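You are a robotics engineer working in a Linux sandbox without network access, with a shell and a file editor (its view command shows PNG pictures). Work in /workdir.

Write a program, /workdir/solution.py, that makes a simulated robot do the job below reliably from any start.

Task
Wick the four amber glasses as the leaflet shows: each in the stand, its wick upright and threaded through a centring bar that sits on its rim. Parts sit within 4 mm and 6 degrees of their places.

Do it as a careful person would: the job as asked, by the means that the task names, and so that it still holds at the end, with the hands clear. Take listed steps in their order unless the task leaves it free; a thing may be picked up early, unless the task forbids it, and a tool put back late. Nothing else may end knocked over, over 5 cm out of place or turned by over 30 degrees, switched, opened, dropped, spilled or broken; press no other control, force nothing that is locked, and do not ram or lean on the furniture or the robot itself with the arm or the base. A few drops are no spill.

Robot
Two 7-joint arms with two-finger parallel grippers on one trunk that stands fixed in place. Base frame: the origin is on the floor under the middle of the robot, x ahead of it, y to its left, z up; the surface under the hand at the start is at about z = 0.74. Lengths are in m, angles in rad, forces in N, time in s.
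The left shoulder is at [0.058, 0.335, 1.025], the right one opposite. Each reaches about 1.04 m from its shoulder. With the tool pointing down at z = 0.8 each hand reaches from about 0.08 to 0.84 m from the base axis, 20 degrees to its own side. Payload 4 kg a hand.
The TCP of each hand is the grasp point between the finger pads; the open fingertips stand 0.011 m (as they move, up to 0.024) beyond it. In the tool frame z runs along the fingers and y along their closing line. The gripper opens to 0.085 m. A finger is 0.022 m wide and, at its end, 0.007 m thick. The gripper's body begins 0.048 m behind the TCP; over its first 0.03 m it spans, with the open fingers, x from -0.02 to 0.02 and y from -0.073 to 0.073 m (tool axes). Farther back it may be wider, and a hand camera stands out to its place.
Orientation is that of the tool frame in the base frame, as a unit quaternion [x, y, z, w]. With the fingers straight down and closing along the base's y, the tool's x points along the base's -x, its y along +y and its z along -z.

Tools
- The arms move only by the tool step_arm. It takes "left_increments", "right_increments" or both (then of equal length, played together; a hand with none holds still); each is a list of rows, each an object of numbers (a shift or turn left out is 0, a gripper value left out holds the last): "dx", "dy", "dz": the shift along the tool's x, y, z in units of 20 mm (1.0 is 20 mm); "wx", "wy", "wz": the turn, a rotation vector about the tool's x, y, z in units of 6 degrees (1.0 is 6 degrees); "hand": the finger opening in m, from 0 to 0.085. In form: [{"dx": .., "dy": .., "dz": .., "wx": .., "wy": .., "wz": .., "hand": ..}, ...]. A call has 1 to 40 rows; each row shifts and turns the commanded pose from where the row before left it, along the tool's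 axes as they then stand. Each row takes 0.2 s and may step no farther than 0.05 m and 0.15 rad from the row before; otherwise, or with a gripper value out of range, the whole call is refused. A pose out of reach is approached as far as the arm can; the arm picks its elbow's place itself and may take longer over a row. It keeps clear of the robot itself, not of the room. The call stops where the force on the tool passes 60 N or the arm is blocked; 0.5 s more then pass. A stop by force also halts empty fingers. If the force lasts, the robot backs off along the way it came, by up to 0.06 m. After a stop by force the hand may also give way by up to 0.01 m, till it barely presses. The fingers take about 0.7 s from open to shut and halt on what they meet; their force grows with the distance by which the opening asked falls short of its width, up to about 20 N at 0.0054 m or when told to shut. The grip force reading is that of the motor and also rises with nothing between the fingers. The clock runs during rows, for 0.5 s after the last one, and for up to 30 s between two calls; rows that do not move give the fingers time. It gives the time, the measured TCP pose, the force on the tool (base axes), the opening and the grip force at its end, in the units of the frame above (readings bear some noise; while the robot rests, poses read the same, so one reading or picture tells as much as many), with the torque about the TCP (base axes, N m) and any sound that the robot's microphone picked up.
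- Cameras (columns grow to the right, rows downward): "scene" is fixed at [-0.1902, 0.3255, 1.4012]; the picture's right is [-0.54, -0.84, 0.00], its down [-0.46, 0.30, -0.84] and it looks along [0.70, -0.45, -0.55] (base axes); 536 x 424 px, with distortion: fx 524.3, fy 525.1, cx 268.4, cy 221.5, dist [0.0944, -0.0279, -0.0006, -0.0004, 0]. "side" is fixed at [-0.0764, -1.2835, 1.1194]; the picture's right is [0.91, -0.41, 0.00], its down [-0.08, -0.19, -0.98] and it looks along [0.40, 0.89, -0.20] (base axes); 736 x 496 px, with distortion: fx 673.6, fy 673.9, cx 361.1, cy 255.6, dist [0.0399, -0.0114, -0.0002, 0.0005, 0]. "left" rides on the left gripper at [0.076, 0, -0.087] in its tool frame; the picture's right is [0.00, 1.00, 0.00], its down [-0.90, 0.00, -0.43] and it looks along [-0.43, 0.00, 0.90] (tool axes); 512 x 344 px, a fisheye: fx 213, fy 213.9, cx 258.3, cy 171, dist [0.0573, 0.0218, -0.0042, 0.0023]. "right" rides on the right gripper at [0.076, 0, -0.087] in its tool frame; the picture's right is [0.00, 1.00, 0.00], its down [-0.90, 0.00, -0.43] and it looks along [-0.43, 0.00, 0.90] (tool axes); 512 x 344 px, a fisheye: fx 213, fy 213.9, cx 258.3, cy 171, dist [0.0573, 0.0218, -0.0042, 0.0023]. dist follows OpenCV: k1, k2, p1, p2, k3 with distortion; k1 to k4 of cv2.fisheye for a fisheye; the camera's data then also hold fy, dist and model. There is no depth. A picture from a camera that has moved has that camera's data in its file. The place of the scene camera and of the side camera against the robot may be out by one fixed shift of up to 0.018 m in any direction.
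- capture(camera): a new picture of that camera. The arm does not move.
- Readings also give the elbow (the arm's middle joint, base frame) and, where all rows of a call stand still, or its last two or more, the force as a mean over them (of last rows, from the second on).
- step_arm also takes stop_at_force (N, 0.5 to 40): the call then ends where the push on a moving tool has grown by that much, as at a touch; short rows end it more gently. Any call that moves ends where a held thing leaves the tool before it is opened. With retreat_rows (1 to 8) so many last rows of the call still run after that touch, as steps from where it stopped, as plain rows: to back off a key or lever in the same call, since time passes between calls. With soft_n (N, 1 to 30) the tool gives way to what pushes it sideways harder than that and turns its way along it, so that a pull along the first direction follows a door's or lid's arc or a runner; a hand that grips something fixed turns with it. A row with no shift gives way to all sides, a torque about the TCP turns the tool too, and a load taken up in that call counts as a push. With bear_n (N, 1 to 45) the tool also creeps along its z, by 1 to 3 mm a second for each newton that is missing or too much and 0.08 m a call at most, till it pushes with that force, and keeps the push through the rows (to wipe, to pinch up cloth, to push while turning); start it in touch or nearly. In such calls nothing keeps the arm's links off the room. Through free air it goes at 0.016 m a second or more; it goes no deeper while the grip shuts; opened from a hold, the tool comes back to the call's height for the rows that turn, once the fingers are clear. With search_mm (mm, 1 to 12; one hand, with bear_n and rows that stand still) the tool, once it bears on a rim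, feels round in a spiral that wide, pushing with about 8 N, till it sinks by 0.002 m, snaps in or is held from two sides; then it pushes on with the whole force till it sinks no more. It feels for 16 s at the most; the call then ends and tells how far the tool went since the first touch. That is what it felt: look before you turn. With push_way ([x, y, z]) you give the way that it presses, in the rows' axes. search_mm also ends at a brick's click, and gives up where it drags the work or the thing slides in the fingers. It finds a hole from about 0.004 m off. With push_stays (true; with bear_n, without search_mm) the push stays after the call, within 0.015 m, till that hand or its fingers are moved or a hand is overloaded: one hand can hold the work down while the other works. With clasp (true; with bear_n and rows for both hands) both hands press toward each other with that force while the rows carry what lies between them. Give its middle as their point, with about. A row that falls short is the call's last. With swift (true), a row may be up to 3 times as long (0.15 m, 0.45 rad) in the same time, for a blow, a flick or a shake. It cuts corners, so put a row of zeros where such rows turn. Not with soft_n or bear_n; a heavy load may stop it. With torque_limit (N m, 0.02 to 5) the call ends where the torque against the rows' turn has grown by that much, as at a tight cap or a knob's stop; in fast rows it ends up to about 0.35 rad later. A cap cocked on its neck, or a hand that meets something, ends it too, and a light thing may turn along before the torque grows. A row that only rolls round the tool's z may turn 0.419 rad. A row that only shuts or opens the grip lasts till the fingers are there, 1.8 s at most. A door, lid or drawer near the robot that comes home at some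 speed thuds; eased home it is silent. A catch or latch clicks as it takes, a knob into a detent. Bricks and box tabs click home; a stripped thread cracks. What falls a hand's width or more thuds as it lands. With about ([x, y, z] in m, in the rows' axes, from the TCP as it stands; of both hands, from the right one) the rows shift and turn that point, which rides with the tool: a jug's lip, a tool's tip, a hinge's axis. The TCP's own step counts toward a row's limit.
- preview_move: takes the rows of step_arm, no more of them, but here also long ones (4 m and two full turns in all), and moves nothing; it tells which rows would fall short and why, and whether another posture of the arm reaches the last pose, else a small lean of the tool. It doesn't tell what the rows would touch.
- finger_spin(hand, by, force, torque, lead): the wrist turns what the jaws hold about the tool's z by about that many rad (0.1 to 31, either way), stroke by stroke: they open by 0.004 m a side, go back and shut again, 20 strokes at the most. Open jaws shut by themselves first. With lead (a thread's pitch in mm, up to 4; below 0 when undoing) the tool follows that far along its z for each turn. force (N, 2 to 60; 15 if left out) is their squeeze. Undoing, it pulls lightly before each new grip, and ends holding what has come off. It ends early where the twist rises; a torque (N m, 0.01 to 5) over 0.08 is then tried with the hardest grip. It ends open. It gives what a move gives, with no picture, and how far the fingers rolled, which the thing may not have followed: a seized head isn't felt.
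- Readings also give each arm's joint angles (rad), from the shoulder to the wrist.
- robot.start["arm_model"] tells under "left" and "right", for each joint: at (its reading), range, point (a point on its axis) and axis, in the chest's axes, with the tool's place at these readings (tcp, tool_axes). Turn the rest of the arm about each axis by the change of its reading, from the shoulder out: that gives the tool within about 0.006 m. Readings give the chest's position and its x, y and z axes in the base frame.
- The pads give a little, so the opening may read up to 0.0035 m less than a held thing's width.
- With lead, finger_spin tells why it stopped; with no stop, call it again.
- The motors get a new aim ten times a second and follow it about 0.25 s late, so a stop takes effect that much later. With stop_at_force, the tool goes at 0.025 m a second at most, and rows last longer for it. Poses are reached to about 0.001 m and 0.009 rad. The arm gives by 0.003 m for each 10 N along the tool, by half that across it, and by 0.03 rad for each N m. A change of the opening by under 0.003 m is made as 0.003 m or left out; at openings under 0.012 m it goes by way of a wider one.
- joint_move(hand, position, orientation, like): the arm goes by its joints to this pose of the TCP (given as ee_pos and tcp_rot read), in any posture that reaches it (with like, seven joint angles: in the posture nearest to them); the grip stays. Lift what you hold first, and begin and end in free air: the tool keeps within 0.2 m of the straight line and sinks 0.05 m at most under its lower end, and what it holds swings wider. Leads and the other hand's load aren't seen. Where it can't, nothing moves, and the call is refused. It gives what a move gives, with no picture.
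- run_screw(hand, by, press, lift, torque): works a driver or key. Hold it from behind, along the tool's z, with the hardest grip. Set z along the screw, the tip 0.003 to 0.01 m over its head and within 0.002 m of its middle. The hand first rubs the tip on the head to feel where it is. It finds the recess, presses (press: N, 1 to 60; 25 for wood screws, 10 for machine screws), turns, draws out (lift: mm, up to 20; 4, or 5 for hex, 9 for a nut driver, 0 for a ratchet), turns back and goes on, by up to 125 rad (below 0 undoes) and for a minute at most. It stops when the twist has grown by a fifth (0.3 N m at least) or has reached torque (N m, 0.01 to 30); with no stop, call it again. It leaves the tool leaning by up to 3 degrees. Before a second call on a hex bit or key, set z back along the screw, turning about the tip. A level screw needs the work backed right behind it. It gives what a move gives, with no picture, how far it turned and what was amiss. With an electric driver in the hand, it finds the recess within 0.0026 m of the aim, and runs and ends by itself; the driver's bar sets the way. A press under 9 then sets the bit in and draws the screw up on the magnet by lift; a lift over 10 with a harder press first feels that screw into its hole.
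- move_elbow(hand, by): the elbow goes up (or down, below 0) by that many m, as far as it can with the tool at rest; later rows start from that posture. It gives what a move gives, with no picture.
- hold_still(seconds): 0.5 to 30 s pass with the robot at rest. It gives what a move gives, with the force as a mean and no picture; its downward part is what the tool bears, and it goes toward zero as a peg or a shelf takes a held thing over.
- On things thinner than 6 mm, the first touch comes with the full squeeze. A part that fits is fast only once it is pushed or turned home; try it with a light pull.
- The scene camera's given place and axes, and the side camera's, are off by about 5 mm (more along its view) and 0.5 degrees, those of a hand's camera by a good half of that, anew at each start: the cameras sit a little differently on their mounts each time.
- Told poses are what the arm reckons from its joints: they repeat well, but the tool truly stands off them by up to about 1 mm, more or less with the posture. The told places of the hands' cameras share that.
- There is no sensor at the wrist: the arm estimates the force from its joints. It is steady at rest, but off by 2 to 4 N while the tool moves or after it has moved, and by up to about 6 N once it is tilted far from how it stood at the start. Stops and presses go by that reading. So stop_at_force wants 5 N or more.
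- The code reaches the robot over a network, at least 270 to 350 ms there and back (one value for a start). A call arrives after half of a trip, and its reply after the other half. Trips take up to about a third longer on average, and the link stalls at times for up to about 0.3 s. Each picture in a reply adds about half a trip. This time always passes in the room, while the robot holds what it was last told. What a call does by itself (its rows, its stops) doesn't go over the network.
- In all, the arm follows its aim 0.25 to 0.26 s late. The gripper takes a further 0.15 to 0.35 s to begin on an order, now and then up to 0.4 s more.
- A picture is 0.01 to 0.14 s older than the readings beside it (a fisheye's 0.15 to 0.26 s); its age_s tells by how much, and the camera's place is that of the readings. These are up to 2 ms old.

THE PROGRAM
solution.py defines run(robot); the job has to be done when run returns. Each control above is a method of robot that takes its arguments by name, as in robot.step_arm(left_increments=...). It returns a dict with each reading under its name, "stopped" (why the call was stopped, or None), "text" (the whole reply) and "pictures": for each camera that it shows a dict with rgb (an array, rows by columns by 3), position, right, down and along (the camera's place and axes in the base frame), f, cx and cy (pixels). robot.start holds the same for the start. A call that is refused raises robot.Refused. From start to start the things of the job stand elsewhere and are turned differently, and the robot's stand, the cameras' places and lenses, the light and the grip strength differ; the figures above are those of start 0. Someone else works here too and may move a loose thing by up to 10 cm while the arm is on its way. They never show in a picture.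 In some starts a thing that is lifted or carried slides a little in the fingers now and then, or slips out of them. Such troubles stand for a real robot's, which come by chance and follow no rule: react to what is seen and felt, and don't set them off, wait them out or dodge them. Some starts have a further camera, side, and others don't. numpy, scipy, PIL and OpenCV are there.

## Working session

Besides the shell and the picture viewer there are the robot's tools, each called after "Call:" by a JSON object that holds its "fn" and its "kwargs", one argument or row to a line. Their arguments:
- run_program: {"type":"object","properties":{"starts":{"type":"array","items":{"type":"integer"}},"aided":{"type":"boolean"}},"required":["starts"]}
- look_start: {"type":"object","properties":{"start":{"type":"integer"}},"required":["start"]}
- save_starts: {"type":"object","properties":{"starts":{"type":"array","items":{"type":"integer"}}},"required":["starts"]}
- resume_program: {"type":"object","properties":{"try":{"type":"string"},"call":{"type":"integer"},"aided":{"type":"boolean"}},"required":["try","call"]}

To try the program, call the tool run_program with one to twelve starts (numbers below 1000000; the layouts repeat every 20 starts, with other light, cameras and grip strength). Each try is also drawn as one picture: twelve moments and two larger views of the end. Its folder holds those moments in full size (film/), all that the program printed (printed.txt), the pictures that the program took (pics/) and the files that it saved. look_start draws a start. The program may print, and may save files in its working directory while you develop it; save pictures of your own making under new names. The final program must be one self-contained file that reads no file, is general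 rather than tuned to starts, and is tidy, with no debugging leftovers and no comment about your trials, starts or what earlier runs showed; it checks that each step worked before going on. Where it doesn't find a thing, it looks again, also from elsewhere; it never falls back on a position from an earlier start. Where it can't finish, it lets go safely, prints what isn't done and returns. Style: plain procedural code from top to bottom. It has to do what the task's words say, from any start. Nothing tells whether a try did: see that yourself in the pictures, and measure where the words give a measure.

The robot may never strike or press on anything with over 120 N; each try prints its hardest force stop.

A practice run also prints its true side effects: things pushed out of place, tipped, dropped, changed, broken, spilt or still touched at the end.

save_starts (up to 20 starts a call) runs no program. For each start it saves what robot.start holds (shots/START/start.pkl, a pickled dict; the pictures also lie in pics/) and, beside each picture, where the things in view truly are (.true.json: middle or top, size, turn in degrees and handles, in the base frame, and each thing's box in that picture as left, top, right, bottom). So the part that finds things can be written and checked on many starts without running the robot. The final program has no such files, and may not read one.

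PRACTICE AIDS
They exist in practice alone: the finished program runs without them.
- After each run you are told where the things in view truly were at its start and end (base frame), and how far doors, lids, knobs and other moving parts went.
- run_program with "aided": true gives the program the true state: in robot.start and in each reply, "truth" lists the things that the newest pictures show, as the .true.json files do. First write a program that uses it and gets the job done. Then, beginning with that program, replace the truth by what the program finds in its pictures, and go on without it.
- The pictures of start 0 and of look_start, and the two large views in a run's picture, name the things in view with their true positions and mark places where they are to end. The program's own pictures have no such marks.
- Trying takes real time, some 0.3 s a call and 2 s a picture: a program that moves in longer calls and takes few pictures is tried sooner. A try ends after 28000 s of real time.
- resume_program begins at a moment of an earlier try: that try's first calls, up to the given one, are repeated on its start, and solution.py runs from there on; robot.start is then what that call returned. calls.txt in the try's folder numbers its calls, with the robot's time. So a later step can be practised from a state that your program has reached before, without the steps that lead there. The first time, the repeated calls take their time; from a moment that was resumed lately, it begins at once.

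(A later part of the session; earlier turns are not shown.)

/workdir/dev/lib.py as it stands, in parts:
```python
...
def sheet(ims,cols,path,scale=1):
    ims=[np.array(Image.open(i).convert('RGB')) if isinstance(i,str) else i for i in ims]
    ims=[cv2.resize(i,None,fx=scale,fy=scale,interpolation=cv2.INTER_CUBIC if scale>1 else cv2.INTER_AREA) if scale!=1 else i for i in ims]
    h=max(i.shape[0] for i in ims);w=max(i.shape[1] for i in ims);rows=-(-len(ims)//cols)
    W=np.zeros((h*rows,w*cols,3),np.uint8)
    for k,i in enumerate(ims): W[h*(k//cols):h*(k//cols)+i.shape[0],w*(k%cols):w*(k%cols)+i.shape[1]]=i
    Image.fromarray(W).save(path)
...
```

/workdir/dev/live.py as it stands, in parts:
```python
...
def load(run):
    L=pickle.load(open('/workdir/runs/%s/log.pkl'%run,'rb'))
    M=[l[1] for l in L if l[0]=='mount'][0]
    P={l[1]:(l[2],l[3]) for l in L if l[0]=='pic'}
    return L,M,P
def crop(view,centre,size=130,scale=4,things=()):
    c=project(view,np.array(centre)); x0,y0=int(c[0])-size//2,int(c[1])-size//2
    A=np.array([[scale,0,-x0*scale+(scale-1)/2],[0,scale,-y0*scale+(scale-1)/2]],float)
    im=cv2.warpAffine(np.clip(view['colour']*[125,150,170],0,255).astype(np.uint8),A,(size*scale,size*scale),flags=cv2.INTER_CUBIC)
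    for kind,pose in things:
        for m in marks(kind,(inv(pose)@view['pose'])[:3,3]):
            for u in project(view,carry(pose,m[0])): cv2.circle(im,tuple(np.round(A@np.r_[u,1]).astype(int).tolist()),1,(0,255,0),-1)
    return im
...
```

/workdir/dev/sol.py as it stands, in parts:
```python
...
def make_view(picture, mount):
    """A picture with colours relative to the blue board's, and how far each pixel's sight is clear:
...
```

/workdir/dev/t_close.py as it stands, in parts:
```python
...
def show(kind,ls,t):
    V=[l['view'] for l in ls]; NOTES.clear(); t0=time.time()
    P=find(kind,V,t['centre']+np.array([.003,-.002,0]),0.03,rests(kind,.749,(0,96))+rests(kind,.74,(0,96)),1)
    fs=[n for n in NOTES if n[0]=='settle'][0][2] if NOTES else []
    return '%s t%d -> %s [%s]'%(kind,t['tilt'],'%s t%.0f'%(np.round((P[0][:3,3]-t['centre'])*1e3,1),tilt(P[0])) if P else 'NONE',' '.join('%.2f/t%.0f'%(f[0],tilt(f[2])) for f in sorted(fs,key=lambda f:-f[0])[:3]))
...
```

Call:
{"fn": "run_program", "kwargs": {
  "starts": [121,122,123,127,133,139],
  "aided": true
}}

```text
start 121: the program ran to its end; ended at 962 s after 444 calls; force stops 0; side effects: none; picture: runs/013_start121/film.png
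truly, at the start (base frame, m): amber glass middle [0.368, 0.133, 0.777], turned -4.0 degrees; long wick middle [0.553, -0.385, 0.792], turned -90.0 degrees; centring bar middle [0.423, -0.26, 0.756], turned -119.0 degrees; amber glass middle [0.405, 0.214, 0.777], turned -13.0 degrees; long wick middle [0.553, -0.46, 0.792], turned -90.0 degrees; centring bar middle [0.33, -0.449, 0.756], turned -55.0 degrees; amber glass middle [0.411, -0.016, 0.777], turned 14.0 degrees; long wick middle [0.483, -0.385, 0.792], turned -90.0 degrees; centring bar middle [0.32, -0.139, 0.756], turned -78.0 degrees; amber glass middle [0.57, 0.222, 0.777], turned -35.0 degrees; long wick middle [0.483, -0.46, 0.792], turned -90.0 degrees; centring bar middle [0.482, -0.515, 0.756], turned 83.0 degrees; pouring stand middle [0.518, -0.17, 0.763], turned -90.0 degrees; blue work board middle [0.453, -0.17, 0.744], turned -90.0 degrees; candle batch leaflet middle [0.756, -0.2, 0.873], turned -89.0 degrees
truly, at the end (base frame, m): amber glass middle [0.518, -0.209, 0.793], turned -4.0 degrees; long wick middle [0.517, -0.052, 0.814], turned 30.0 degrees; centring bar middle [0.52, -0.132, 0.822], turned -180.0 degrees; amber glass middle [0.519, -0.132, 0.793], turned -59.0 degrees; long wick middle [0.519, -0.286, 0.814], turned -94.0 degrees; centring bar middle [0.52, -0.286, 0.822], turned 0.0 degrees; amber glass middle [0.519, -0.286, 0.793], turned 21.0 degrees; long wick middle [0.52, -0.132, 0.814], turned -90.0 degrees; centring bar middle [0.517, -0.052, 0.822], turned 179.0 degrees; amber glass middle [0.517, -0.053, 0.793], turned 25.0 degrees; long wick middle [0.519, -0.21, 0.814], turned -77.0 degrees; centring bar middle [0.519, -0.209, 0.822], turned 0.0 degrees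; pouring stand middle [0.518, -0.17, 0.763], turned -90.0 degrees; blue work board middle [0.453, -0.17, 0.744], turned -90.0 degrees; candle batch leaflet middle [0.756, -0.2, 0.873], turned -89.0 degrees
Starting over: the glass did not go down to its place
Starting over: stopped in row 5 (right hand): the held thing left the tool; the commanded pose is now the measured one
Starting over: the bar did not go down to its place
Starting over: the bar did not go down to its place
Not done: wick 3
VERDICT GOOD glass 1.4/0 0.3/0 1.4/0 1.0/0 | wick 1.4/0 1.4/0 2.2/0 1.4/2 | bar 2.2/0 1.0/0 2.2/0 1.4/0

start 122: the program ran to its end; ended at 695 s after 313 calls; force stops 0; side effects: none; picture: runs/013_start122/film.png
truly, at the start (base frame, m): amber glass middle [0.577, 0.1, 0.777], turned 96.0 degrees; long wick middle [0.553, -0.385, 0.792], turned -90.0 degrees; centring bar middle [0.36, -0.111, 0.756], turned 167.0 degrees; amber glass middle [0.45, 0.229, 0.777], turned -169.0 degrees; long wick middle [0.553, -0.46, 0.792], turned -90.0 degrees; centring bar middle [0.619, -0.504, 0.752], turned -55.0 degrees; amber glass middle [0.421, -0.011, 0.777], turned 93.0 degrees; long wick middle [0.483, -0.385, 0.792], turned -90.0 degrees; centring bar middle [0.342, -0.5, 0.756], turned 98.0 degrees; amber glass middle [0.384, 0.069, 0.777], turned 5.0 degrees; long wick middle [0.483, -0.46, 0.792], turned -90.0 degrees; centring bar middle [0.423, -0.489, 0.756], turned -92.0 degrees; pouring stand middle [0.518, -0.17, 0.763], turned -90.0 degrees; blue work board middle [0.453, -0.17, 0.744], turned -90.0 degrees; candle batch leaflet middle [0.776, -0.149, 0.873], turned -95.0 degrees
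truly, at the end (base frame, m): amber glass middle [0.517, -0.132, 0.793], turned 95.0 degrees; long wick middle [0.517, -0.131, 0.814], turned -90.0 degrees; centring bar middle [0.518, -0.053, 0.822], turned 180.0 degrees; amber glass middle [0.519, -0.053, 0.793], turned -169.0 degrees; long wick middle [0.519, -0.287, 0.814], turned -88.0 degrees; centring bar middle [0.519, -0.286, 0.822], turned -177.0 degrees; amber glass middle [0.519, -0.288, 0.793], turned 95.0 degrees; long wick middle [0.518, -0.052, 0.814], turned -90.0 degrees; centring bar middle [0.518, -0.21, 0.822], turned 0.0 degrees; amber glass middle [0.517, -0.209, 0.793], turned 6.0 degrees; long wick middle [0.519, -0.209, 0.814], turned -90.0 degrees; centring bar middle [0.517, -0.132, 0.822], turned 0.0 degrees; pouring stand middle [0.518, -0.17, 0.763], turned -90.0 degrees; blue work board middle [0.453, -0.17, 0.744], turned -90.0 degrees; candle batch leaflet middle [0.776, -0.149, 0.873], turned -95.0 degrees
Starting over: a wick is not where it was seen
Not done: nothing
VERDICT GOOD glass 1.4/0 1.0/0 1.4/0 1.0/0 | wick 1.0/0 1.0/1 1.0/0 1.0/0 | bar 1.4/3 1.0/0 1.4/0 0.2/0

start 123: the program ran to its end; ended at 564 s after 263 calls; force stops 0; side effects: none; picture: runs/013_start123/film.png
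truly, at the start (base frame, m): amber glass middle [0.472, 0.213, 0.777], turned 51.0 degrees; long wick middle [0.603, -0.385, 0.792], turned -90.0 degrees; centring bar middle [0.42, -0.261, 0.756], turned -54.0 degrees; amber glass middle [0.415, 0.118, 0.777], turned 76.0 degrees; long wick middle [0.603, -0.46, 0.792], turned -90.0 degrees; centring bar middle [0.382, -0.145, 0.756], turned 93.0 degrees; amber glass middle [0.464, -0.143, 0.777], turned 131.0 degrees; long wick middle [0.533, -0.385, 0.792], turned -90.0 degrees; centring bar middle [0.399, -0.542, 0.756], turned -80.0 degrees; amber glass middle [0.418, -0.042, 0.777], turned -133.0 degrees; long wick middle [0.533, -0.46, 0.792], turned -90.0 degrees; centring bar middle [0.67, -0.491, 0.752], turned 135.0 degrees; blue work board middle [0.503, -0.17, 0.744], turned -90.0 degrees; pouring stand middle [0.568, -0.17, 0.763], turned -90.0 degrees
truly, at the end (base frame, m): amber glass middle [0.568, -0.054, 0.793], turned 50.0 degrees; long wick middle [0.568, -0.131, 0.814], turned -60.0 degrees; centring bar middle [0.568, -0.131, 0.822], turned 0.0 degrees; amber glass middle [0.567, -0.131, 0.793], turned 31.0 degrees; long wick middle [0.569, -0.287, 0.814], turned -105.0 degrees; centring bar middle [0.569, -0.054, 0.822], turned -1.0 degrees; amber glass middle [0.569, -0.288, 0.793], turned 133.0 degrees; long wick middle [0.569, -0.054, 0.814], turned -90.0 degrees; centring bar middle [0.569, -0.209, 0.822], turned -180.0 degrees; amber glass middle [0.568, -0.209, 0.793], turned -133.0 degrees; long wick middle [0.568, -0.209, 0.814], turned -60.0 degrees; centring bar middle [0.569, -0.287, 0.822], turned 0.0 degrees; pouring stand middle [0.568, -0.17, 0.763], turned -90.0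 degrees; blue work board middle [0.503, -0.17, 0.744], turned -90.0 degrees; candle batch leaflet middle [0.824, -0.206, 0.873], turned -93.0 degrees
Not done: nothing
VERDICT GOOD glass 1.4/0 0.3/0 1.0/0 1.0/0 | wick 1.0/1 0.0/0 0.0/2 1.4/0 | bar 1.0/0 1.0/0 0.2/0 1.4/0

start 127: the program ran to its end; ended at 648 s after 298 calls; force stops 0; side effects: none; picture: runs/013_start127/film.png
truly, at the start (base frame, m): amber glass middle [0.374, 0.109, 0.777], turned -110.0 degrees; long wick middle [0.503, -0.385, 0.792], turned -90.0 degrees; centring bar middle [0.262, -0.347, 0.756], turned -39.0 degrees; amber glass middle [0.575, 0.142, 0.774], turned 81.0 degrees; long wick middle [0.503, -0.46, 0.792], turned -90.0 degrees; centring bar middle [0.246, -0.165, 0.756], turned -72.0 degrees; amber glass middle [0.487, 0.177, 0.777], turned 15.0 degrees; long wick middle [0.433, -0.385, 0.792], turned -90.0 degrees; centring bar middle [0.367, -0.451, 0.756], turned -145.0 degrees; amber glass middle [0.343, -0.087, 0.777], turned -15.0 degrees; long wick middle [0.433, -0.46, 0.792], turned -90.0 degrees; centring bar middle [0.367, -0.538, 0.756], turned 37.0 degrees; pouring stand middle [0.468, -0.17, 0.763], turned -90.0 degrees; candle batch leaflet middle [0.699, -0.235, 0.873], turned -91.0 degrees; blue work board middle [0.403, -0.17, 0.744], turned -90.0 degrees
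truly, at the end (base frame, m): amber glass middle [0.469, -0.209, 0.793], turned -108.0 degrees; long wick middle [0.466, -0.051, 0.814], turned -45.0 degrees; centring bar middle [0.47, -0.287, 0.822], turned -180.0 degrees; amber glass middle [0.467, -0.052, 0.793], turned -10.0 degrees; long wick middle [0.469, -0.21, 0.814], turned -74.0 degrees; centring bar middle [0.467, -0.052, 0.822], turned 0.0 degrees; amber glass middle [0.467, -0.131, 0.793], turned -30.0 degrees; long wick middle [0.467, -0.131, 0.814], turned -89.0 degrees; centring bar middle [0.467, -0.131, 0.822], turned -180.0 degrees; amber glass middle [0.469, -0.288, 0.793], turned -15.0 degrees; long wick middle [0.471, -0.287, 0.814], turned -90.0 degrees; centring bar middle [0.468, -0.21, 0.822], turned 1.0 degrees; pouring stand middle [0.468, -0.17, 0.763], turned -90.0 degrees; blue work board middle [0.403, -0.17, 0.744], turned -90.0 degrees; candle batch leaflet middle [0.699, -0.235, 0.873], turned -91.0 degrees
Starting over: the fingers did not close on the bar
Not done: nothing
VERDICT GOOD glass 1.4/0 1.0/0 1.0/0 1.4/0 | wick 3.0/0 1.4/0 1.0/0 2.8/0 | bar 2.0/0 1.0/1 1.0/0 1.4/0

start 133: the program ran to its end; ended at 753 s after 351 calls; force stops 0; side effects: none; picture: runs/013_start133/film.png
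truly, at the start (base frame, m): amber glass middle [0.492, 0.242, 0.774], turned -158.0 degrees; long wick middle [0.603, -0.385, 0.792], turned -90.0 degrees; centring bar middle [0.446, -0.511, 0.756], turned -167.0 degrees; amber glass middle [0.396, 0.041, 0.777], turned -4.0 degrees; long wick middle [0.603, -0.46, 0.792], turned -90.0 degrees; centring bar middle [0.353, -0.097, 0.753], turned 154.0 degrees; amber glass middle [0.558, 0.139, 0.777], turned 75.0 degrees; long wick middle [0.533, -0.385, 0.792], turned -90.0 degrees; centring bar middle [0.447, -0.455, 0.756], turned -44.0 degrees; amber glass middle [0.443, -0.042, 0.777], turned -33.0 degrees; long wick middle [0.533, -0.46, 0.792], turned -90.0 degrees; centring bar middle [0.653, -0.474, 0.756], turned -47.0 degrees; blue work board middle [0.503, -0.17, 0.744], turned -90.0 degrees; pouring stand middle [0.568, -0.17, 0.763], turned -90.0 degrees; candle batch leaflet middle [0.802, -0.204, 0.873], turned -92.0 degrees
truly, at the end (base frame, m): amber glass middle [0.568, -0.054, 0.793], turned -95.0 degrees; long wick middle [0.568, -0.131, 0.814], turned -148.0 degrees; centring bar middle [0.568, -0.207, 0.822], turned 180.0 degrees; amber glass middle [0.567, -0.208, 0.793], turned -4.0 degrees; long wick middle [0.568, -0.208, 0.814], turned -75.0 degrees; centring bar middle [0.568, -0.053, 0.822], turned -180.0 degrees; amber glass middle [0.567, -0.131, 0.793], turned -10.0 degrees; long wick middle [0.569, -0.053, 0.814], turned -60.0 degrees; centring bar middle [0.567, -0.131, 0.822], turned 0.0 degrees; amber glass middle [0.568, -0.287, 0.793], turned -33.0 degrees; long wick middle [0.568, -0.287, 0.814], turned -90.0 degrees; centring bar middle [0.569, -0.287, 0.822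], turned 180.0 degrees; pouring stand middle [0.568, -0.17, 0.763], turned -90.0 degrees; blue work board middle [0.503, -0.17, 0.744], turned -90.0 degrees; candle batch leaflet middle [0.802, -0.204, 0.873], turned -92.0 degrees
Starting over: the glass did not go down to its place
Starting over: stopped in row 4 (right hand): the held thing left the tool; the commanded pose is now the measured one
Not done: nothing
VERDICT GOOD glass 0.3/0 1.4/0 1.0/0 1.0/0 | wick 0.0/1 1.0/1 0.0/2 1.0/1 | bar 1.0/0 2.0/0 1.0/0 0.2/0

start 139: the program ran to its end; ended at 967 s after 456 calls; force stops 0; side effects: none; picture: runs/013_start139/film.png
truly, at the start (base frame, m): amber glass middle [0.539, 0.092, 0.777], turned -72.0 degrees; long wick middle [0.503, -0.385, 0.792], turned -90.0 degrees; centring bar middle [0.206, -0.343, 0.747], turned 103.0 degrees; amber glass middle [0.332, -0.162, 0.777], turned -75.0 degrees; long wick middle [0.503, -0.46, 0.792], turned -90.0 degrees; centring bar middle [0.249, -0.077, 0.756], turned 100.0 degrees; amber glass middle [0.485, 0.204, 0.777], turned -93.0 degrees; long wick middle [0.433, -0.385, 0.792], turned -90.0 degrees; centring bar middle [0.371, -0.258, 0.756], turned -157.0 degrees; amber glass middle [0.337, 0.097, 0.777], turned -158.0 degrees; long wick middle [0.433, -0.46, 0.792], turned -90.0 degrees; centring bar middle [0.26, -0.524, 0.756], turned -87.0 degrees; pouring stand middle [0.468, -0.17, 0.763], turned -90.0 degrees; candle batch leaflet middle [0.704, -0.174, 0.873], turned -87.0 degrees; blue work board middle [0.403, -0.17, 0.744], turned -90.0 degrees
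truly, at the end (base frame, m): amber glass middle [0.468, -0.21, 0.793], turned -72.0 degrees; long wick middle [0.467, -0.131, 0.814], turned -33.0 degrees; centring bar middle [0.471, -0.287, 0.822], turned -1.0 degrees; amber glass middle [0.469, -0.287, 0.793], turned -75.0 degrees; long wick middle [0.47, -0.287, 0.814], turned -90.0 degrees; centring bar middle [0.468, -0.053, 0.822], turned 180.0 degrees; amber glass middle [0.468, -0.053, 0.793], turned -93.0 degrees; long wick middle [0.468, -0.054, 0.814], turned -89.0 degrees; centring bar middle [0.468, -0.132, 0.822], turned -180.0 degrees; amber glass middle [0.468, -0.131, 0.793], turned 159.0 degrees; long wick middle [0.468, -0.21, 0.814], turned -75.0 degrees; centring bar middle [0.468, -0.21, 0.822], turned 180.0 degrees; pouring stand middle [0.468, -0.17, 0.763], turned -90.0 degrees; blue work board middle [0.403, -0.17, 0.744], turned -90.0 degrees; candle batch leaflet middle [0.704, -0.174, 0.873], turned -87.0 degrees
Starting over: a glass is not where it was seen
Starting over: stopped in row 12 (right hand): the held thing left the tool; the commanded pose is now the measured one
Starting over: the bar is not seen between the fingers
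Starting over: the bar is not seen between the fingers
Not done: bar 1
VERDICT GOOD glass 1.0/0 1.0/0 0.3/0 0.3/0 | wick 2.0/0 1.0/0 1.0/1 1.0/0 | bar 3.0/0 1.0/0 1.0/0 0.2/0
```

```bash
cd /workdir; cat > dev/show.sh <<'EOF'
#!/bin/bash
# show.sh run pattern before after
grep -v 'settle\|  find' /workdir/runs/$1/dev_log.txt | grep -B${3:-10} -A${4:-1} "$2" | sed "s/ q \[[^]]*\]//; s/stopped in row//; s/(right hand): the force on the tool.*/touch/" | cut -c1-190
EOF
chmod +x dev/show.sh; dev/show.sh 013_start121 TROUBLE 11 3; echo; dev/show.sh 013_start121 'INSPECT wick 2' 1 1 | tail -30
```

```text
   m30 3 (0.4118 -0.0159 0.8380 yaw-30 lean1) err [-0.2 -0.1  0.1] w 0.0654 F [-2.1, 1.0, -0.7] t72 
   m31 13 (0.4116 -0.0158 0.7901 yaw-30 lean1) err [-0.4  0.   0.2] w 0.0654 F [-0.5, 0.0, -0.6] t75 
   m32 3 (0.4116 -0.0159 0.7902 yaw-30 lean1) err  w 0.0498 F [-0.2, 0.6, 0.0] t78 
   m33 5 (0.4116 -0.0160 0.8462 yaw-30 lean1) err [ 0.  -0.1 -0. ] w 0.0498 F [0.4, 1.0, -3.6] t80 
   m34 13 (0.5179 -0.2872 0.8457 yaw-30 lean0) err [-0.8 -0.1 -0.5] w 0.0498 F [-1.0, -1.4, -3.1] t83 
      pic 35
      stand 0.56 (0.5195 -0.1694 0.7628 t0 h90)
  HELD glass 0.65 slid [-0.   0.3 -0.8] [-0.1 -0.4 -0. ] (0.5186 -0.2869 0.8328 t1 h-30) 0.65 0.22 0.19 0.16 0.18 0.40 0.15 0.35
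   m36 3 (0.5186 -0.2884 0.8455 yaw-30 lean1) err [-0.  -1.  -0.2] w 0.0498 F [-1.4, 2.0, -2.7] t85 
   m37 12 (0.5186 -0.2865 0.8098 yaw-30 lean1) err [-0.   0.9  8.6] w 0.0498 F [-2.3, 0.1, -2.6] t88 {'stopped': ' 12 touch
  DOWN [-0.   0.9  4.6] (0.5190 -0.2861 0.7969 t0 h-30)
TROUBLE the glass did not go down to its place
   m38 4 (0.5188 -0.2869 0.8456 yaw-30 lean1) err [ 0.2 -0.4  0.2] w 0.0498 F [-2.6, 1.0, -3.8] t90 
   m39 11 (0.3952 -0.0895 0.8449 yaw-21 lean1) err [ 1.3  0.5 -0.5] w 0.0498 F [-0.8, -0.1, -2.6] t93 
   m40 3 (0.3943 -0.0895 0.8453 yaw-20 lean1) err [0.4 0.5 0.4] w 0.0498 F [0.0, 0.6, -3.1] t95 
--
FILL wick 1 wick (0.4840 -0.4605 0.7916 t1 h0) cpu 34
   m183 14 (0.4836 -0.4607 0.8725 yaw-180 lean0) err [-0.4 -0.2  0.9] w 0.0847 F [-0.8, 3.2, -4.0] t422 
      pic 184
   m185 14 (0.4838 -0.4606 0.8714 yaw-270 lean0) err [-0.2 -0.1 -0.2] w 0.0847 F [-2.2, 2.2, 0.7] t426 
      pic 186
  CLOSE wick 0.79 0.79 (0.4832 -0.4606 0.7922 t1 h-0)
  PLAN 0.01 (0.4826 -0.4609 0.8311 yaw-270 lean1) 0.003
   m187 3 (0.4826 -0.4612 0.8714 yaw-270 lean1) err [ 0.  -0.3  0.3] w 0.0171 F [0.0, 1.2, -1.3] t429 
   m188 11 (0.4825 -0.4609 0.8304 yaw-270 lean1) err [-0.1  0.  -0.7] w 0.0171 F [-2.9, -0.4, 0.8] t432 
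   m189 3 (0.4823 -0.4609 0.8302 yaw-270 lean1) err  w 0.0027 F [-3.0, -0.3, 0.6] t434 
   m190 6 (0.4821 -0.4604 0.9265 yaw-270 lean1) err [-0.2  0.5  0.3] w 0.0 F [-1.9, 1.8, -2.2] t436 {'stopped': ' 5 (right hand): the held thing left the tool; the commanded pose is now the 
TROUBLE  5 (right hand): the held thing left the tool; the commanded pose is now the measured one
   m191 3 (0.4822 -0.4603 0.9269 yaw-270 lean1) err  w 0.0106 F [-3.1, 1.2, -1.5] t438 
   m192 3 (0.4825 -0.4604 0.9295 yaw-270 lean1) err [ 0.3 -0.1 -0.5] w 0.0106 F [-1.9, -0.3, -1.9] t439 
   m193 25 (0.3801 -0.4913 0.9797 yaw-90 lean0) err [ 0.1 -1.3 -0.3] w 0.0851 F [0.2, 1.4, -1.8] t445 
--
   m281 3 (0.4244 -0.2587 0.8185 yaw-119 lean1) err [-0.1  0.5 -0.3] w 0.0296 F [-2.0, -0.6, -2.0] t630 
   m282 11 (0.4245 -0.2594 0.7790 yaw-119 lean0) err [ 0.  -0.2  0.2] w 0.0296 F [0.5, 1.8, -1.7] t633 
   m283 3 (0.4245 -0.2596 0.7791 yaw-119 lean0) err  w 0.016 F [-1.0, 1.2, -0.8] t635 
   m284 7 (0.4238 -0.2583 0.9151 yaw-119 lean1) err [-0.7  1.3 -0. ] w 0.016 F [-0.3, 1.9, -2.6] t637 
   m285 10 (0.5201 -0.1313 0.9147 yaw-180 lean0) err [ 0.6  0.1 -0.4] w 0.016 F [-1.4, 1.4, -1.8] t640 
      pic 286
      stand 0.42 (0.5157 -0.1696 0.7628 t0 h90)
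  HELD bar 0.53 slid [-0.1  0.5 -0.1] [ 0.1  1.7 -0.3] (0.5204 -0.1315 0.8926 t2 h-180) 0.53 0.53 0.10 0.04 0.28 0.34 0.13 0.20
   m287 4 (0.5217 -0.1332 0.8870 yaw-180 lean2) err [ 0.7 -0.5  0. ] w 0.016 F [0.7, 2.3, -0.6] t642 
   m288 12 (0.5201 -0.1318 0.8590 yaw-180 lean2) err [-0.2 -0.9 19.1] w 0.016 F [-2.7, 0.8, -2.3] t645 {'stopped': ' 9 touch
  DOWN [-0.2 -0.9 15.1] (0.5198 -0.1321 0.8369 t0 h180)
TROUBLE the bar did not go down to its place
   m289 4 (0.5200 -0.1319 0.9145 yaw-180 lean1) err [-0.1 -0.1  0.4] w 0.016 F [-2.1, -0.1, -1.6] t647 
   m290 13 (0.4552 -0.4095 0.9140 yaw-180 lean2) err [ 0.6  0.1 -0.1] w 0.016 F [-1.4, 2.7, -1.8] t650 
   m291 3 (0.4551 -0.4101 0.9146 yaw-180 lean2) err [ 0.5 -0.5  0.6] w 0.016 F [-1.9, 1.7, -1.4] t652 
--
   m346 4 (0.4822 -0.5153 0.8029 yaw-97 lean1) err [-1.  -0.   0.3] w 0.0296 F [-1.9, -0.3, -2.0] t767 
   m347 7 (0.4842 -0.5153 0.7785 yaw-97 lean1) err [ 1.  -0.  -0.1] w 0.0296 F [-1.7, 1.9, -0.4] t769 
   m348 3 (0.4840 -0.5153 0.7785 yaw-97 lean1) err  w 0.016 F [-1.8, 1.7, -0.6] t771 
   m349 7 (0.4842 -0.5149 0.9148 yaw-97 lean1) err [0.2 0.4 0.3] w 0.016 F [-1.4, 0.9, -1.5] t774 
   m350 14 (0.5205 -0.2102 0.9139 yaw-179 lean1) err [ 0.5 -0.3 -0.6] w 0.016 F [-1.0, 0.9, -4.2] t777 
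      pic 351
      stand 0.42 (0.5156 -0.1699 0.7628 t0 h90)
  HELD bar 0.44 slid [ 0.1  0.8 -0.1] [0.1 0.7 0.1] (0.5206 -0.2102 0.8921 t1 h-180) 0.44 0.42 0.11 0.08 0.14 0.32 0.09 0.15
   m352 4 (0.5206 -0.2107 0.8868 yaw-180 lean1) err [-0.  -0.1 -0.5] w 0.016 F [0.2, 0.6, -3.3] t780 
   m353 13 (0.5204 -0.2106 0.8807 yaw-180 lean1) err [ 0.2 -1.5 41.1] w 0.016 F [-2.8, 1.3, -4.0] t781 {'stopped': ' 4 touch
  DOWN [ 0.2 -1.5 37.1] (0.5201 -0.2107 0.8589 t0 h180)
TROUBLE the bar did not go down to its place
   m354 4 (0.5205 -0.2106 0.9136 yaw-180 lean1) err [ 0.1  0.  -0.2] w 0.016 F [0.0, 0.3, -0.8] t783 
   m355 12 (0.4552 -0.4706 0.9126 yaw-179 lean1) err [ 0.3 -1.1 -1.2] w 0.016 F [-1.3, 2.5, -1.6] t786 
   m356 3 (0.4554 -0.4690 0.9129 yaw-180 lean1) err [0.5 0.5 0.3] w 0.016 F [-1.4, 2.0, -1.4] t788 

  INSPECT bar 2 0.07 None 
  INSPECT wick 2 0.08 None 
      stand 0.74 (0.5192 -0.1701 0.7628 t0 h90)
--
  INSPECT bar 2 0.05 None 
  INSPECT wick 2 0.77 (0.5209 -0.1331 0.8143 t0 h-180) off [-0.5  1.1  0.8] t0.2 h-0.0 ok
      stand 0.71 (0.5194 -0.1699 0.7628 t0 h90)
--
  INSPECT bar 2 0.11 None 
  INSPECT wick 2 0.64 (0.5207 -0.1328 0.8141 t0 h-180) off [-0.8  1.7  0.5] t0.3 h-0.0 ok
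      stand 0.68 (0.5195 -0.1698 0.7628 t0 h90)
--
  INSPECT bar 2 0.12 None 
  INSPECT wick 2 0.77 (0.5210 -0.1329 0.8141 t0 h-180) off [-0.7  1.1  0.6] t0.2 h0.0 ok
      stand 0.67 (0.5193 -0.1699 0.7628 t0 h90)
--
  INSPECT bar 2 0.64 (0.5209 -0.1324 0.8224 t1 h-179) off [-0.4  0.4  0.7] t0.8 h0.7 ok
  INSPECT wick 2 0.66 (0.5210 -0.1333 0.8136 t1 h-180) off [-0.6  1.4  0. ] t0.7 h-0.0 BAD
      stand 0.73 (0.5194 -0.1700 0.7628 t0 h90)
--
  INSPECT bar 2 0.63 (0.5210 -0.1321 0.8222 t1 h-180) off [-0.7  0.7  0.4] t0.6 h0.4 ok
  INSPECT wick 2 0.65 (0.5211 -0.1324 0.8135 t1 h-180) off [-0.8  1.  -0.1] t0.7 h-0.0 ok
      stand 0.71 (0.5195 -0.1701 0.7628 t0 h90)
--
  INSPECT bar 2 0.64 (0.5213 -0.1322 0.8226 t1 h-180) off [-1.   0.6  0.8] t0.7 h0.2 ok
  INSPECT wick 2 0.66 (0.5209 -0.1335 0.8136 t0 h-180) off [-0.5  1.9  0. ] t0.3 h-0.0 BAD
      stand 0.68 (0.5199 -0.1699 0.7628 t0 h90)
```

```bash
cd /workdir; grep -h 'CAL\|DOWN\|INSPECT.*off\|HELD' runs/013_start127/dev_log.txt | cut -c1-130 | head -48; echo; dev/show.sh 013_start127 TROUBLE 12 1;  dev/show.sh 013_start122 TROUBLE 7 1
```

```text
CAL 0.73 (0.4677 -0.1708 0.7627 t0 h90) [ 1.3  1.3 -1.4] [ 6.4  2.6 -4.8]
  HELD glass 0.61 slid [-0.2  0.1 -0.9] [ 0.2 -0.2 -0. ] (0.4691 -0.2874 0.8331 t0 h-30) 0.61 0.19 0.16 0.12 0.15 0.49 0.14 0.39
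  DOWN [ 0.1 -0.2  1.5] (0.4686 -0.2879 0.7937 t0 h-30)
  INSPECT glass 0 0.71 (0.4689 -0.2882 0.7930 t1 h-180) off [-0.4  0.4  0.8] t0.9 h-0.0 ok
  HELD glass 0.54 slid [-0.1  0.4 -0. ] [-0.4  0.2 -0. ] (0.4681 -0.2093 0.8327 t0 h-90) 0.54 0.19 0.16 0.15 0.14 0.39 0.12 0.14
  DOWN [0.2 0.2 0.8] (0.4682 -0.2096 0.7930 t0 h-89)
  INSPECT glass 1 0.71 (0.4688 -0.2093 0.7927 t1 h-180) off [-0.8 -0.4  0.5] t0.8 h-0.0 ok
  HELD glass 0.61 slid [-0.1 -0.1 -0.6] [-0.1 -0.8 -0. ] (0.4687 -0.1318 0.8336 t1 h-44) 0.61 0.31 0.17 0.13 0.12 0.38 0.13 0.32
  DOWN [-0.4  0.7  0.7] (0.4671 -0.1311 0.7929 t0 h-45)
  INSPECT glass 2 0.67 (0.4666 -0.1312 0.7930 t1 h-180) off [ 0.8 -0.5  0.8] t1.0 h-0.0 ok
  HELD glass 0.45 slid [-3.   0.3  0.6] [ 0.   0.1 -0. ] (0.4690 -0.0561 0.8327 t0 h-59) 0.45 0.10 0.18 0.13 0.14 0.44 0.10 0.40
  DOWN [ 0.9 -0.4  1.7] (0.4679 -0.0543 0.7939 t0 h-90)
  INSPECT glass 3 0.67 (0.4673 -0.0521 0.7926 t1 h-180) off [-0.4 -1.7  0.5] t1.0 h-0.0 ok
  HELD wick 0.71 slid [ 0.   0.  -0.6] [-0.  -0.1 -0. ] (0.4665 -0.0530 0.8876 t0 h-180) 0.71 0.67 0.60 0.42 0.46 0.56 0.42 0.40
  DOWN [-0.7  0.1  1.5] (0.4667 -0.0520 0.8149 t0 h-134)
  INSPECT glass 3 0.70 (0.4670 -0.0516 0.7933 t1 h-180) off [-0.1 -2.1  1.1] t1.2 h-0.0 ok
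  INSPECT wick 3 0.80 (0.4660 -0.0515 0.8148 t0 h-180) off [ 1.1 -0.1  1.3] t0.2 h-0.0 ok
  HELD wick 0.74 slid [ 0.   0.  -0.7] [-0.3 -0.3 -0. ] (0.4679 -0.1312 0.8901 t0 h-180) 0.74 0.69 0.58 0.30 0.68 0.48 0.34 0.39
  DOWN [-0.   0.3  1.6] (0.4666 -0.1311 0.8151 t0 h-180)
  INSPECT glass 2 0.71 (0.4668 -0.1311 0.7927 t1 h-180) off [ 0.7 -0.6  0.6] t1.1 h-0.0 ok
  INSPECT wick 2 0.78 (0.4665 -0.1317 0.8140 t0 h-180) off [0.3 0.5 0.5] t0.2 h0.0 ok
  HELD wick 0.64 slid [-0.1 -0.3  5.9] [-0.2 -2.4  0. ] (0.4673 -0.2092 0.8823 t2 h106) 0.61 0.64 0.61 0.43 0.46 0.51 0.42 0.39
  DOWN [-0.8  0.2 -4.6] (0.4681 -0.2092 0.8088 t0 h105)
  INSPECT glass 1 0.72 (0.4693 -0.2093 0.7931 t1 h-180) off [-1.3 -0.4  1. ] t0.9 h0.0 ok
  INSPECT wick 1 0.73 (0.4692 -0.2113 0.8145 t0 h-180) off [0.1 2.  1. ] t0.3 h0.0 ok
  HELD wick 0.81 slid [ 0.  -0.8 -1.2] [-0.2 -0.3 -0. ] (0.4692 -0.2876 0.8895 t0 h-180) 0.81 0.76 0.63 0.34 0.75 0.50 0.37 0.31
  DOWN [-0.1  1.   2.3] (0.4691 -0.2872 0.8158 t0 h-180)
  INSPECT glass 0 0.75 (0.4690 -0.2880 0.7927 t1 h-180) off [-0.5  0.2  0.6] t0.9 h-0.0 ok
  INSPECT wick 0 0.79 (0.4707 -0.2875 0.8146 t1 h-180) off [-1.7 -0.5  1.1] t0.7 h-0.0 ok
  HELD bar 0.57 slid [-0.  -0.  -2.3] [ 0.   1.4 -0.1] (0.4666 -0.0520 0.8934 t1 h1) 0.57 0.56 0.50 0.47 0.28 0.42 0.22 0.19
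  DOWN [ 0.3 -0.4  2.8] (0.4673 -0.0520 0.8245 t0 h0)
  INSPECT glass 3 0.51 (0.4670 -0.0519 0.7926 t1 h-180) off [-0.  -1.9  0.4] t1.1 h0.0 ok
  INSPECT bar 3 0.66 (0.4670 -0.0525 0.8223 t1 h-180) off [-0.1  0.6  0.6] t0.9 h-0.3 ok
  INSPECT wick 3 0.75 (0.4662 -0.0522 0.8137 t0 h-180) off [0.7 0.3 0.2] t0.5 h-0.0 ok
  HELD bar 0.53 slid [ 0.   0.4 -1.2] [ 0.   2.1 -0.1] (0.4681 -0.1321 0.8940 t2 h-179) 0.53 0.53 0.15 0.03 0.22 0.32 0.16 0.18
  DOWN [0.9 1.  3.2] (0.4676 -0.1302 0.8248 t0 h-179)
  INSPECT glass 2 0.53 (0.4663 -0.1307 0.7931 t1 h-180) off [ 1.1 -1.1  0.9] t1.5 h0.0 ok
  INSPECT bar 2 0.63 (0.4667 -0.1315 0.8223 t1 h-179) off [-0.4  0.7  0.6] t0.9 h0.5 ok
  INSPECT wick 2 0.56 (0.4670 -0.1307 0.8133 t1 h-180) off [-0.6 -0.1 -0.2] t1.4 h-0.0 ok
  INSPECT glass 0 0.73 (0.4690 -0.2879 0.7930 t1 h-180) off [-0.5  0.1  0.8] t0.6 h-0.0 ok
  INSPECT wick 0 0.79 (0.4709 -0.2878 0.8145 t0 h-180) off [-1.9 -0.1  1. ] t0.5 h0.0 ok
  INSPECT glass 1 0.69 (0.4687 -0.2092 0.7927 t1 h-180) off [-0.7 -0.6  0.6] t0.8 h-0.0 ok
  INSPECT wick 1 0.75 (0.4685 -0.2111 0.8138 t0 h-180) off [0.1 2.  0.4] t0.1 h-0.0 ok
  INSPECT glass 2 0.53 (0.4667 -0.1308 0.7929 t1 h-180) off [ 0.8 -1.   0.7] t1.3 h-0.0 ok
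  INSPECT bar 2 0.61 (0.4671 -0.1314 0.8221 t1 h-179) off [-0.5  0.6  0.4] t1.0 h0.6 ok
  INSPECT wick 2 0.64 (0.4670 -0.1308 0.8134 t1 h-180) off [-0.3  0.  -0.1] t1.1 h-0.0 ok
  INSPECT glass 3 0.50 (0.4668 -0.0518 0.7930 t1 h-180) off [ 0.1 -2.   0.8] t1.1 h0.0 ok
  INSPECT bar 3 0.62 (0.4669 -0.0522 0.8227 t1 h-180) off [-0.1  0.3  1. ] t1.2 h-0.1 ok

  INSPECT wick 2 0.56 (0.4670 -0.1307 0.8133 t1 h-180) off [-0.6 -0.1 -0.2] t1.4 h-0.0 ok
      stand 0.68 (0.4679 -0.1705 0.7627 t0 h90)
FILL bar 1 bar (0.3681 -0.5378 0.7604 t2 h36) cpu 33
   m206 18 (0.3695 -0.5376 0.8568 yaw-53 lean1) err [1.4 0.2 0.4] w 0.0853 F [0.6, 0.3, -0.3] t468 
      pic 207
   m208 14 (0.3682 -0.5381 0.8403 yaw-144 lean0) err [ 0.1 -0.3 -0.1] w 0.0853 F [0.0, -0.1, 1.0] t473 
      pic 209
  CLOSE bar 0.73 0.77 (0.3666 -0.5385 0.7565 t2 h38)
  PLAN 0.61 (0.3660 -0.5381 0.7784 yaw-142 lean2) 0.016
   m210 4 (0.3655 -0.5377 0.8026 yaw-142 lean2) err [-0.5  0.4  0.2] w 0.0303 F [-0.7, 0.0, -0.3] t476 
   m211 7 (0.3662 -0.5383 0.7780 yaw-143 lean2) err [ 0.2 -0.2 -0.4] w 0.0303 F [-0.9, -0.6, 0.4] t478 
   m212 3 (0.3663 -0.5385 0.7783 yaw-143 lean2) err  w 0.0085 F [-0.9, -0.7, 0.5] t480 
TROUBLE the fingers did not close on the bar
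   m213 3 (0.3663 -0.5385 0.7783 yaw-143 lean2) err  w 0.0197 F [-0.9, -0.6, 0.5] t482 
      stand 0.64 (0.5169 -0.1704 0.7626 t0 h90)
FILL wick 2 wick (0.5262 -0.1079 0.8137 t17 h90) cpu 19
   m116 14 (0.5262 -0.1084 0.8930 yaw-180 lean0) err [ 0.  -0.5 -0.7] w 0.0851 F [-0.5, 1.7, -0.7] t275 
      pic 117
   m118 14 (0.5263 -0.1078 0.8940 yaw-90 lean0) err [0.1 0.1 0.3] w 0.0851 F [1.0, -1.0, 0.3] t280 
      pic 119
  CLOSE wick 0.18 0.13 (0.5281 -0.1076 0.8136 t17 h90)
TROUBLE a wick is not where it was seen
   m120 3 (0.5263 -0.1078 0.8941 yaw-90 lean0) err  w 0.0851 F [1.0, -0.9, 0.3] t282 
```

```bash
cd /workdir; grep -v 'settle\|  find\|^   m\|  pic\|stand 0\|SURVEY [gw]\|None $' runs/013_start139/dev_log.txt | awk '/FILL bar/{p=1} p' | cut -c1-170 | grep -v 'INSPECT \(glass\|wick\)' | head -90
```

```text
FILL bar 3 bar (0.2501 -0.0774 0.7560 t2 h98) cpu 40
  CLOSE bar 0.76 0.81 (0.2492 -0.0768 0.7562 t0 h100)
  PLAN 0.64 (0.2493 -0.0767 0.7781 yaw-80 lean0) 0.016
  HELD bar 0.62 slid [-0.1 -0.3 -1.3] [-0.   2.2 -0.1] (0.4688 -0.0529 0.8914 t3 h0) 0.62 0.64 0.63 0.11 0.30 0.41 0.22 0.21
  DOWN [-0.1  0.2  2.8] (0.4683 -0.0529 0.8243 t0 h0)
  INSPECT bar 3 0.67 (0.4685 -0.0534 0.8223 t1 h180) off [-0.4  0.6  0.7] t0.6 h-0.5 ok
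FILL bar 2 bar (0.3726 -0.2578 0.7574 t1 h23) cpu 42
  CLOSE bar 0.73 0.80 (0.3713 -0.2578 0.7565 t1 h23)
  PLAN 0.63 (0.3710 -0.2578 0.7784 yaw-157 lean1) 0.016
  HELD bar 0.51 slid [-0.  -0.  -0.6] [-0.   1.5 -0.2] (0.4682 -0.1309 0.8931 t1 h-179) 0.51 0.51 0.18 0.05 0.25 0.37 0.15 0.21
  DOWN [ 0.8 -0.7  3.7] (0.4687 -0.1315 0.8253 t0 h-180)
  INSPECT bar 2 0.63 (0.4681 -0.1320 0.8222 t1 h-179) off [-0.   1.4  0.6] t0.5 h0.8 ok
FILL bar 1 bar (0.2622 -0.5238 0.7571 t3 h90) cpu 45
  CLOSE bar 0.80 0.87 (0.2595 -0.5240 0.7544 t1 h93)
  PLAN 0.96 (0.2598 -0.5238 0.7764 yaw-87 lean1) 0.016
  HELD bar 0.56 slid [-0.2 -0.8 -2.4] [-0.1  2.1 -0.1] (0.4681 -0.2100 0.8942 t2 h-180) 0.56 0.56 0.19 0.09 0.27 0.35 0.14 0.21
  DOWN [0.  0.3 2.2] (0.4685 -0.2099 0.8238 t0 h-180)
  INSPECT bar 1 0.62 (0.4686 -0.2098 0.8228 t1 h180) off [-0.   0.3  1.2] t0.8 h-0.6 ok
FILL bar 0 bar (0.2033 -0.3444 0.7445 t55 h99) cpu 46
  CLOSE bar 0.61 0.64 (0.2068 -0.3428 0.7506 t0 h103)
  PLAN 2.44 (0.2136 -0.3413 0.7652 yaw-167 lean30) 0.064
TROUBLE stopped in row 12 (right hand): the held thing left the tool; the commanded pose is now the measured one
  INSPECT bar 1 0.68 (0.4687 -0.2099 0.8224 t1 h-180) off [-0.2  0.2  0.8] t0.6 h-0.1 ok
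  INSPECT bar 2 0.67 (0.4682 -0.1318 0.8223 t0 h-180) off [-0.1  1.2  0.7] t0.4 h0.2 ok
  INSPECT bar 3 0.68 (0.4684 -0.0530 0.8228 t1 h-179) off [-0.3  0.3  1.2] t1.3 h0.5 ok
SURVEY board (0.4037 -0.1692 0.7445 t0 h90) None False
SURVEY stand (0.4684 -0.1700 0.7626 t0 h90) None False
SURVEY bar (0.4687 -0.2099 0.8224 t1 h-180) 1 True
SURVEY bar (0.4682 -0.1318 0.8223 t0 h-180) 2 True
SURVEY bar (0.4684 -0.0530 0.8228 t1 h-179) 3 True
SURVEY bar (0.3931 -0.2857 0.7584 t90 h90) None False
FILL bar 0 bar (0.3931 -0.2857 0.7584 t90 h90) cpu 51
  CLOSE bar 0.75 0.76 (0.3926 -0.2859 0.7568 t90 h92)
  PLAN 21.89 (0.3900 -0.2859 0.7708 yaw2 lean0) 0.064
  DOWN [-0.3 -0.1 -0.5] (0.3234 -0.0094 0.7565 t90 h100)
FILL bar 0 bar (0.3234 -0.0094 0.7565 t90 h100) cpu 52
  CLOSE bar 0.61 0.49 (0.3236 -0.0096 0.7572 t91 h100)
  PLAN 3.43 (0.3153 -0.0112 0.7707 yaw-170 lean26) 0.064
  HELD bar 0.20 slid [-0.8  0.  -0.7] [ 0. -0. -0.] (0.4700 -0.2871 0.8897 t0 h0) 0.20 0.03 0.00 0.00 0.00 0.18 0.00 0.00
TROUBLE the bar is not seen between the fingers
  DOWN [-0.4  1.2  0.3] (0.4633 -0.4279 0.7575 t90 h20)
  INSPECT bar 1 0.66 (0.4683 -0.2099 0.8224 t2 h-180) off [0.1 0.1 0.9] t2.0 h-0.1 ok
  INSPECT bar 2 0.68 (0.4681 -0.1319 0.8224 t1 h-180) off [-0.1  1.3  0.8] t1.2 h0.3 ok
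  INSPECT bar 3 0.67 (0.4685 -0.0529 0.8231 t1 h180) off [-0.5  0.4  1.5] t0.6 h-0.2 ok
SURVEY board (0.4049 -0.1702 0.7445 t0 h90) None False
SURVEY stand (0.4684 -0.1700 0.7626 t0 h90) None False
SURVEY bar (0.4683 -0.2099 0.8224 t2 h-180) 1 True
SURVEY bar (0.4681 -0.1319 0.8224 t1 h-180) 2 True
SURVEY bar (0.4685 -0.0529 0.8231 t1 h180) 3 True
SURVEY bar (0.4642 -0.4276 0.7584 t90 h20) None False
FILL bar 0 bar (0.4642 -0.4276 0.7584 t90 h20) cpu 58
  CLOSE bar 0.69 0.61 (0.4632 -0.4270 0.7570 t90 h20)
  PLAN 3.42 (0.4598 -0.4183 0.7712 yaw-250 lean30) 0.064
  HELD bar 0.21 slid [-0.8  0.  -0.5] [-0.  -0.4  0. ] (0.4703 -0.2868 0.8901 t0 h-180) 0.21 0.01 0.00 0.00 0.00 0.21 0.00 0.01
TROUBLE the bar is not seen between the fingers
  DOWN [-0.8 -0.9  0.4] (0.4442 -0.4911 0.7574 t90 h-160)
  INSPECT bar 1 0.68 (0.4681 -0.2098 0.8233 t3 h-180) off [0.3 0.1 1.7] t2.6 h-0.0 ok
  INSPECT bar 2 0.68 (0.4682 -0.1316 0.8233 t2 h-180) off [-0.1  1.1  1.7] t2.3 h0.3 ok
  INSPECT bar 3 0.69 (0.4685 -0.0531 0.8235 t1 h-180) off [-0.2 -0.1  1.9] t0.6 h0.1 ok
SURVEY board (0.4049 -0.1701 0.7445 t0 h90) None False
SURVEY stand (0.4684 -0.1700 0.7626 t0 h90) None False
SURVEY bar (0.4681 -0.2098 0.8233 t3 h-180) 1 True
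SURVEY bar (0.4682 -0.1316 0.8233 t2 h-180) 2 True
SURVEY bar (0.4685 -0.0531 0.8235 t1 h-180) 3 True
SURVEY bar (0.4462 -0.4905 0.7596 t90 h21) None False
FILL bar 0 bar (0.4462 -0.4905 0.7596 t90 h21) cpu 64
  CLOSE bar 0.60 0.49 (0.4441 -0.4910 0.7587 t92 h20)
  PLAN 3.28 (0.4409 -0.4817 0.7713 yaw-70 lean32) 0.064
  HELD bar 0.56 slid [-0.7 -0.   2.1] [-0.3  1.   0.4] (0.4707 -0.2859 0.8874 t1 h180) 0.56 0.57 0.09 0.10 0.09 0.53 0.06 0.09
  DOWN [ 0.8 -0.2 -0.8] (0.4707 -0.2869 0.8208 t0 h-180)
  INSPECT bar 0 0.65 (0.4708 -0.2872 0.8232 t3 h180) off [-1.1  0.3  1.6] t2.5 h-0.2 ok
  INSPECT bar 0 0.65 (0.4712 -0.2872 0.8234 t2 h180) off [-0.8  0.5  1.8] t1.9 h-0.5 BAD
  INSPECT bar 1 0.65 (0.4686 -0.2097 0.8231 t2 h180) off [-0.   0.3  1.5] t1.6 h-0.6 ok
  INSPECT bar 2 0.72 (0.4685 -0.1318 0.8233 t1 h-180) off [-0.5  1.4  1.7] t1.0 h0.3 ok
  INSPECT bar 3 0.67 (0.4687 -0.0532 0.8230 t1 h180) off [-0.5  0.4  1.4] t0.7 h-0.3 ok
VERDICT GOOD glass 1.0/0 1.0/0 0.3/0 0.3/0 | wick 2.0/0 1.0/0 1.0/1 1.0/0 | bar 3.0/0 1.0/0 1.0/0 0.2/0
END cpu 68
```

```bash
cd /workdir/dev; cat > t_a.py <<'EOF'
from live import *
L,M,P=load('013_start139')
H=[(i,l) for i,l in enumerate(L) if l[0]=='held'][-3:]
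ims=[]
for i,l in H:
    pic=[x for x in L[:i] if x[0]=='pic'][-1]; v=make_view(pic[2],M); G=l[3]@l[2]
    ims+=[pic[2]['rgb'],crop(v,G[:3,3],170,3,[('bar',G)])[83:427]]
sheet(ims,2,'/tmp/a.png')
EOF
python t_a.py; grep -B12 'FILL wick 2 wick (0.5262' ../runs/013_start122/dev_log.txt | grep -v '^   m' | cut -c1-150;  grep -B9 'INSPECT wick 2.*BAD' ../runs/013_start122/dev_log.txt | grep -v '^   m' | cut -c1-150 | head
```

```text
      pic 113
      pic 115
      settle glass 0.91/0.76/t1
  INSPECT glass 3 0.76 (0.5176 -0.0523 0.7926 t1 h180) off [-0.1 -0.2  0.5] t1.0 h0.0 ok
      settle bar 0.09/0.13/t55 0.04/0.04/t55 0.03/0.03/t90
  INSPECT bar 3 0.13 None 
      settle wick 0.77/0.62/t0
  INSPECT wick 3 0.62 (0.5174 -0.0522 0.8134 t0 h180) off [ 0.2 -0.1 -0.1] t0.3 h-0.0 ok
      stand 0.64 (0.5169 -0.1704 0.7626 t0 h90)
FILL wick 2 wick (0.5262 -0.1079 0.8137 t17 h90) cpu 19
      settle bar 0.09/0.13/t55 0.04/0.04/t90 0.04/0.04/t55
  INSPECT bar 2 0.13 None 
      settle wick 0.24/0.09/t3
      settle wick 0.28/0.14/t19
      find wick 0.55 0.14 (0.4931 -0.1215 0.8140 t19 h-180)
      settle wick 0.25/0.11/t22
      find wick 0.54 0.11 (0.4903 -0.1380 0.8128 t22 h157)
      settle wick 0.44/0.29/t17
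      find wick 0.45 0.29 (0.5262 -0.1079 0.8137 t17 h90)
  INSPECT wick 2 0.09 (0.5262 -0.1079 0.8137 t17 h90) off [ -9.8 -23.7   0.3] t17.2 h-89.8 BAD
```

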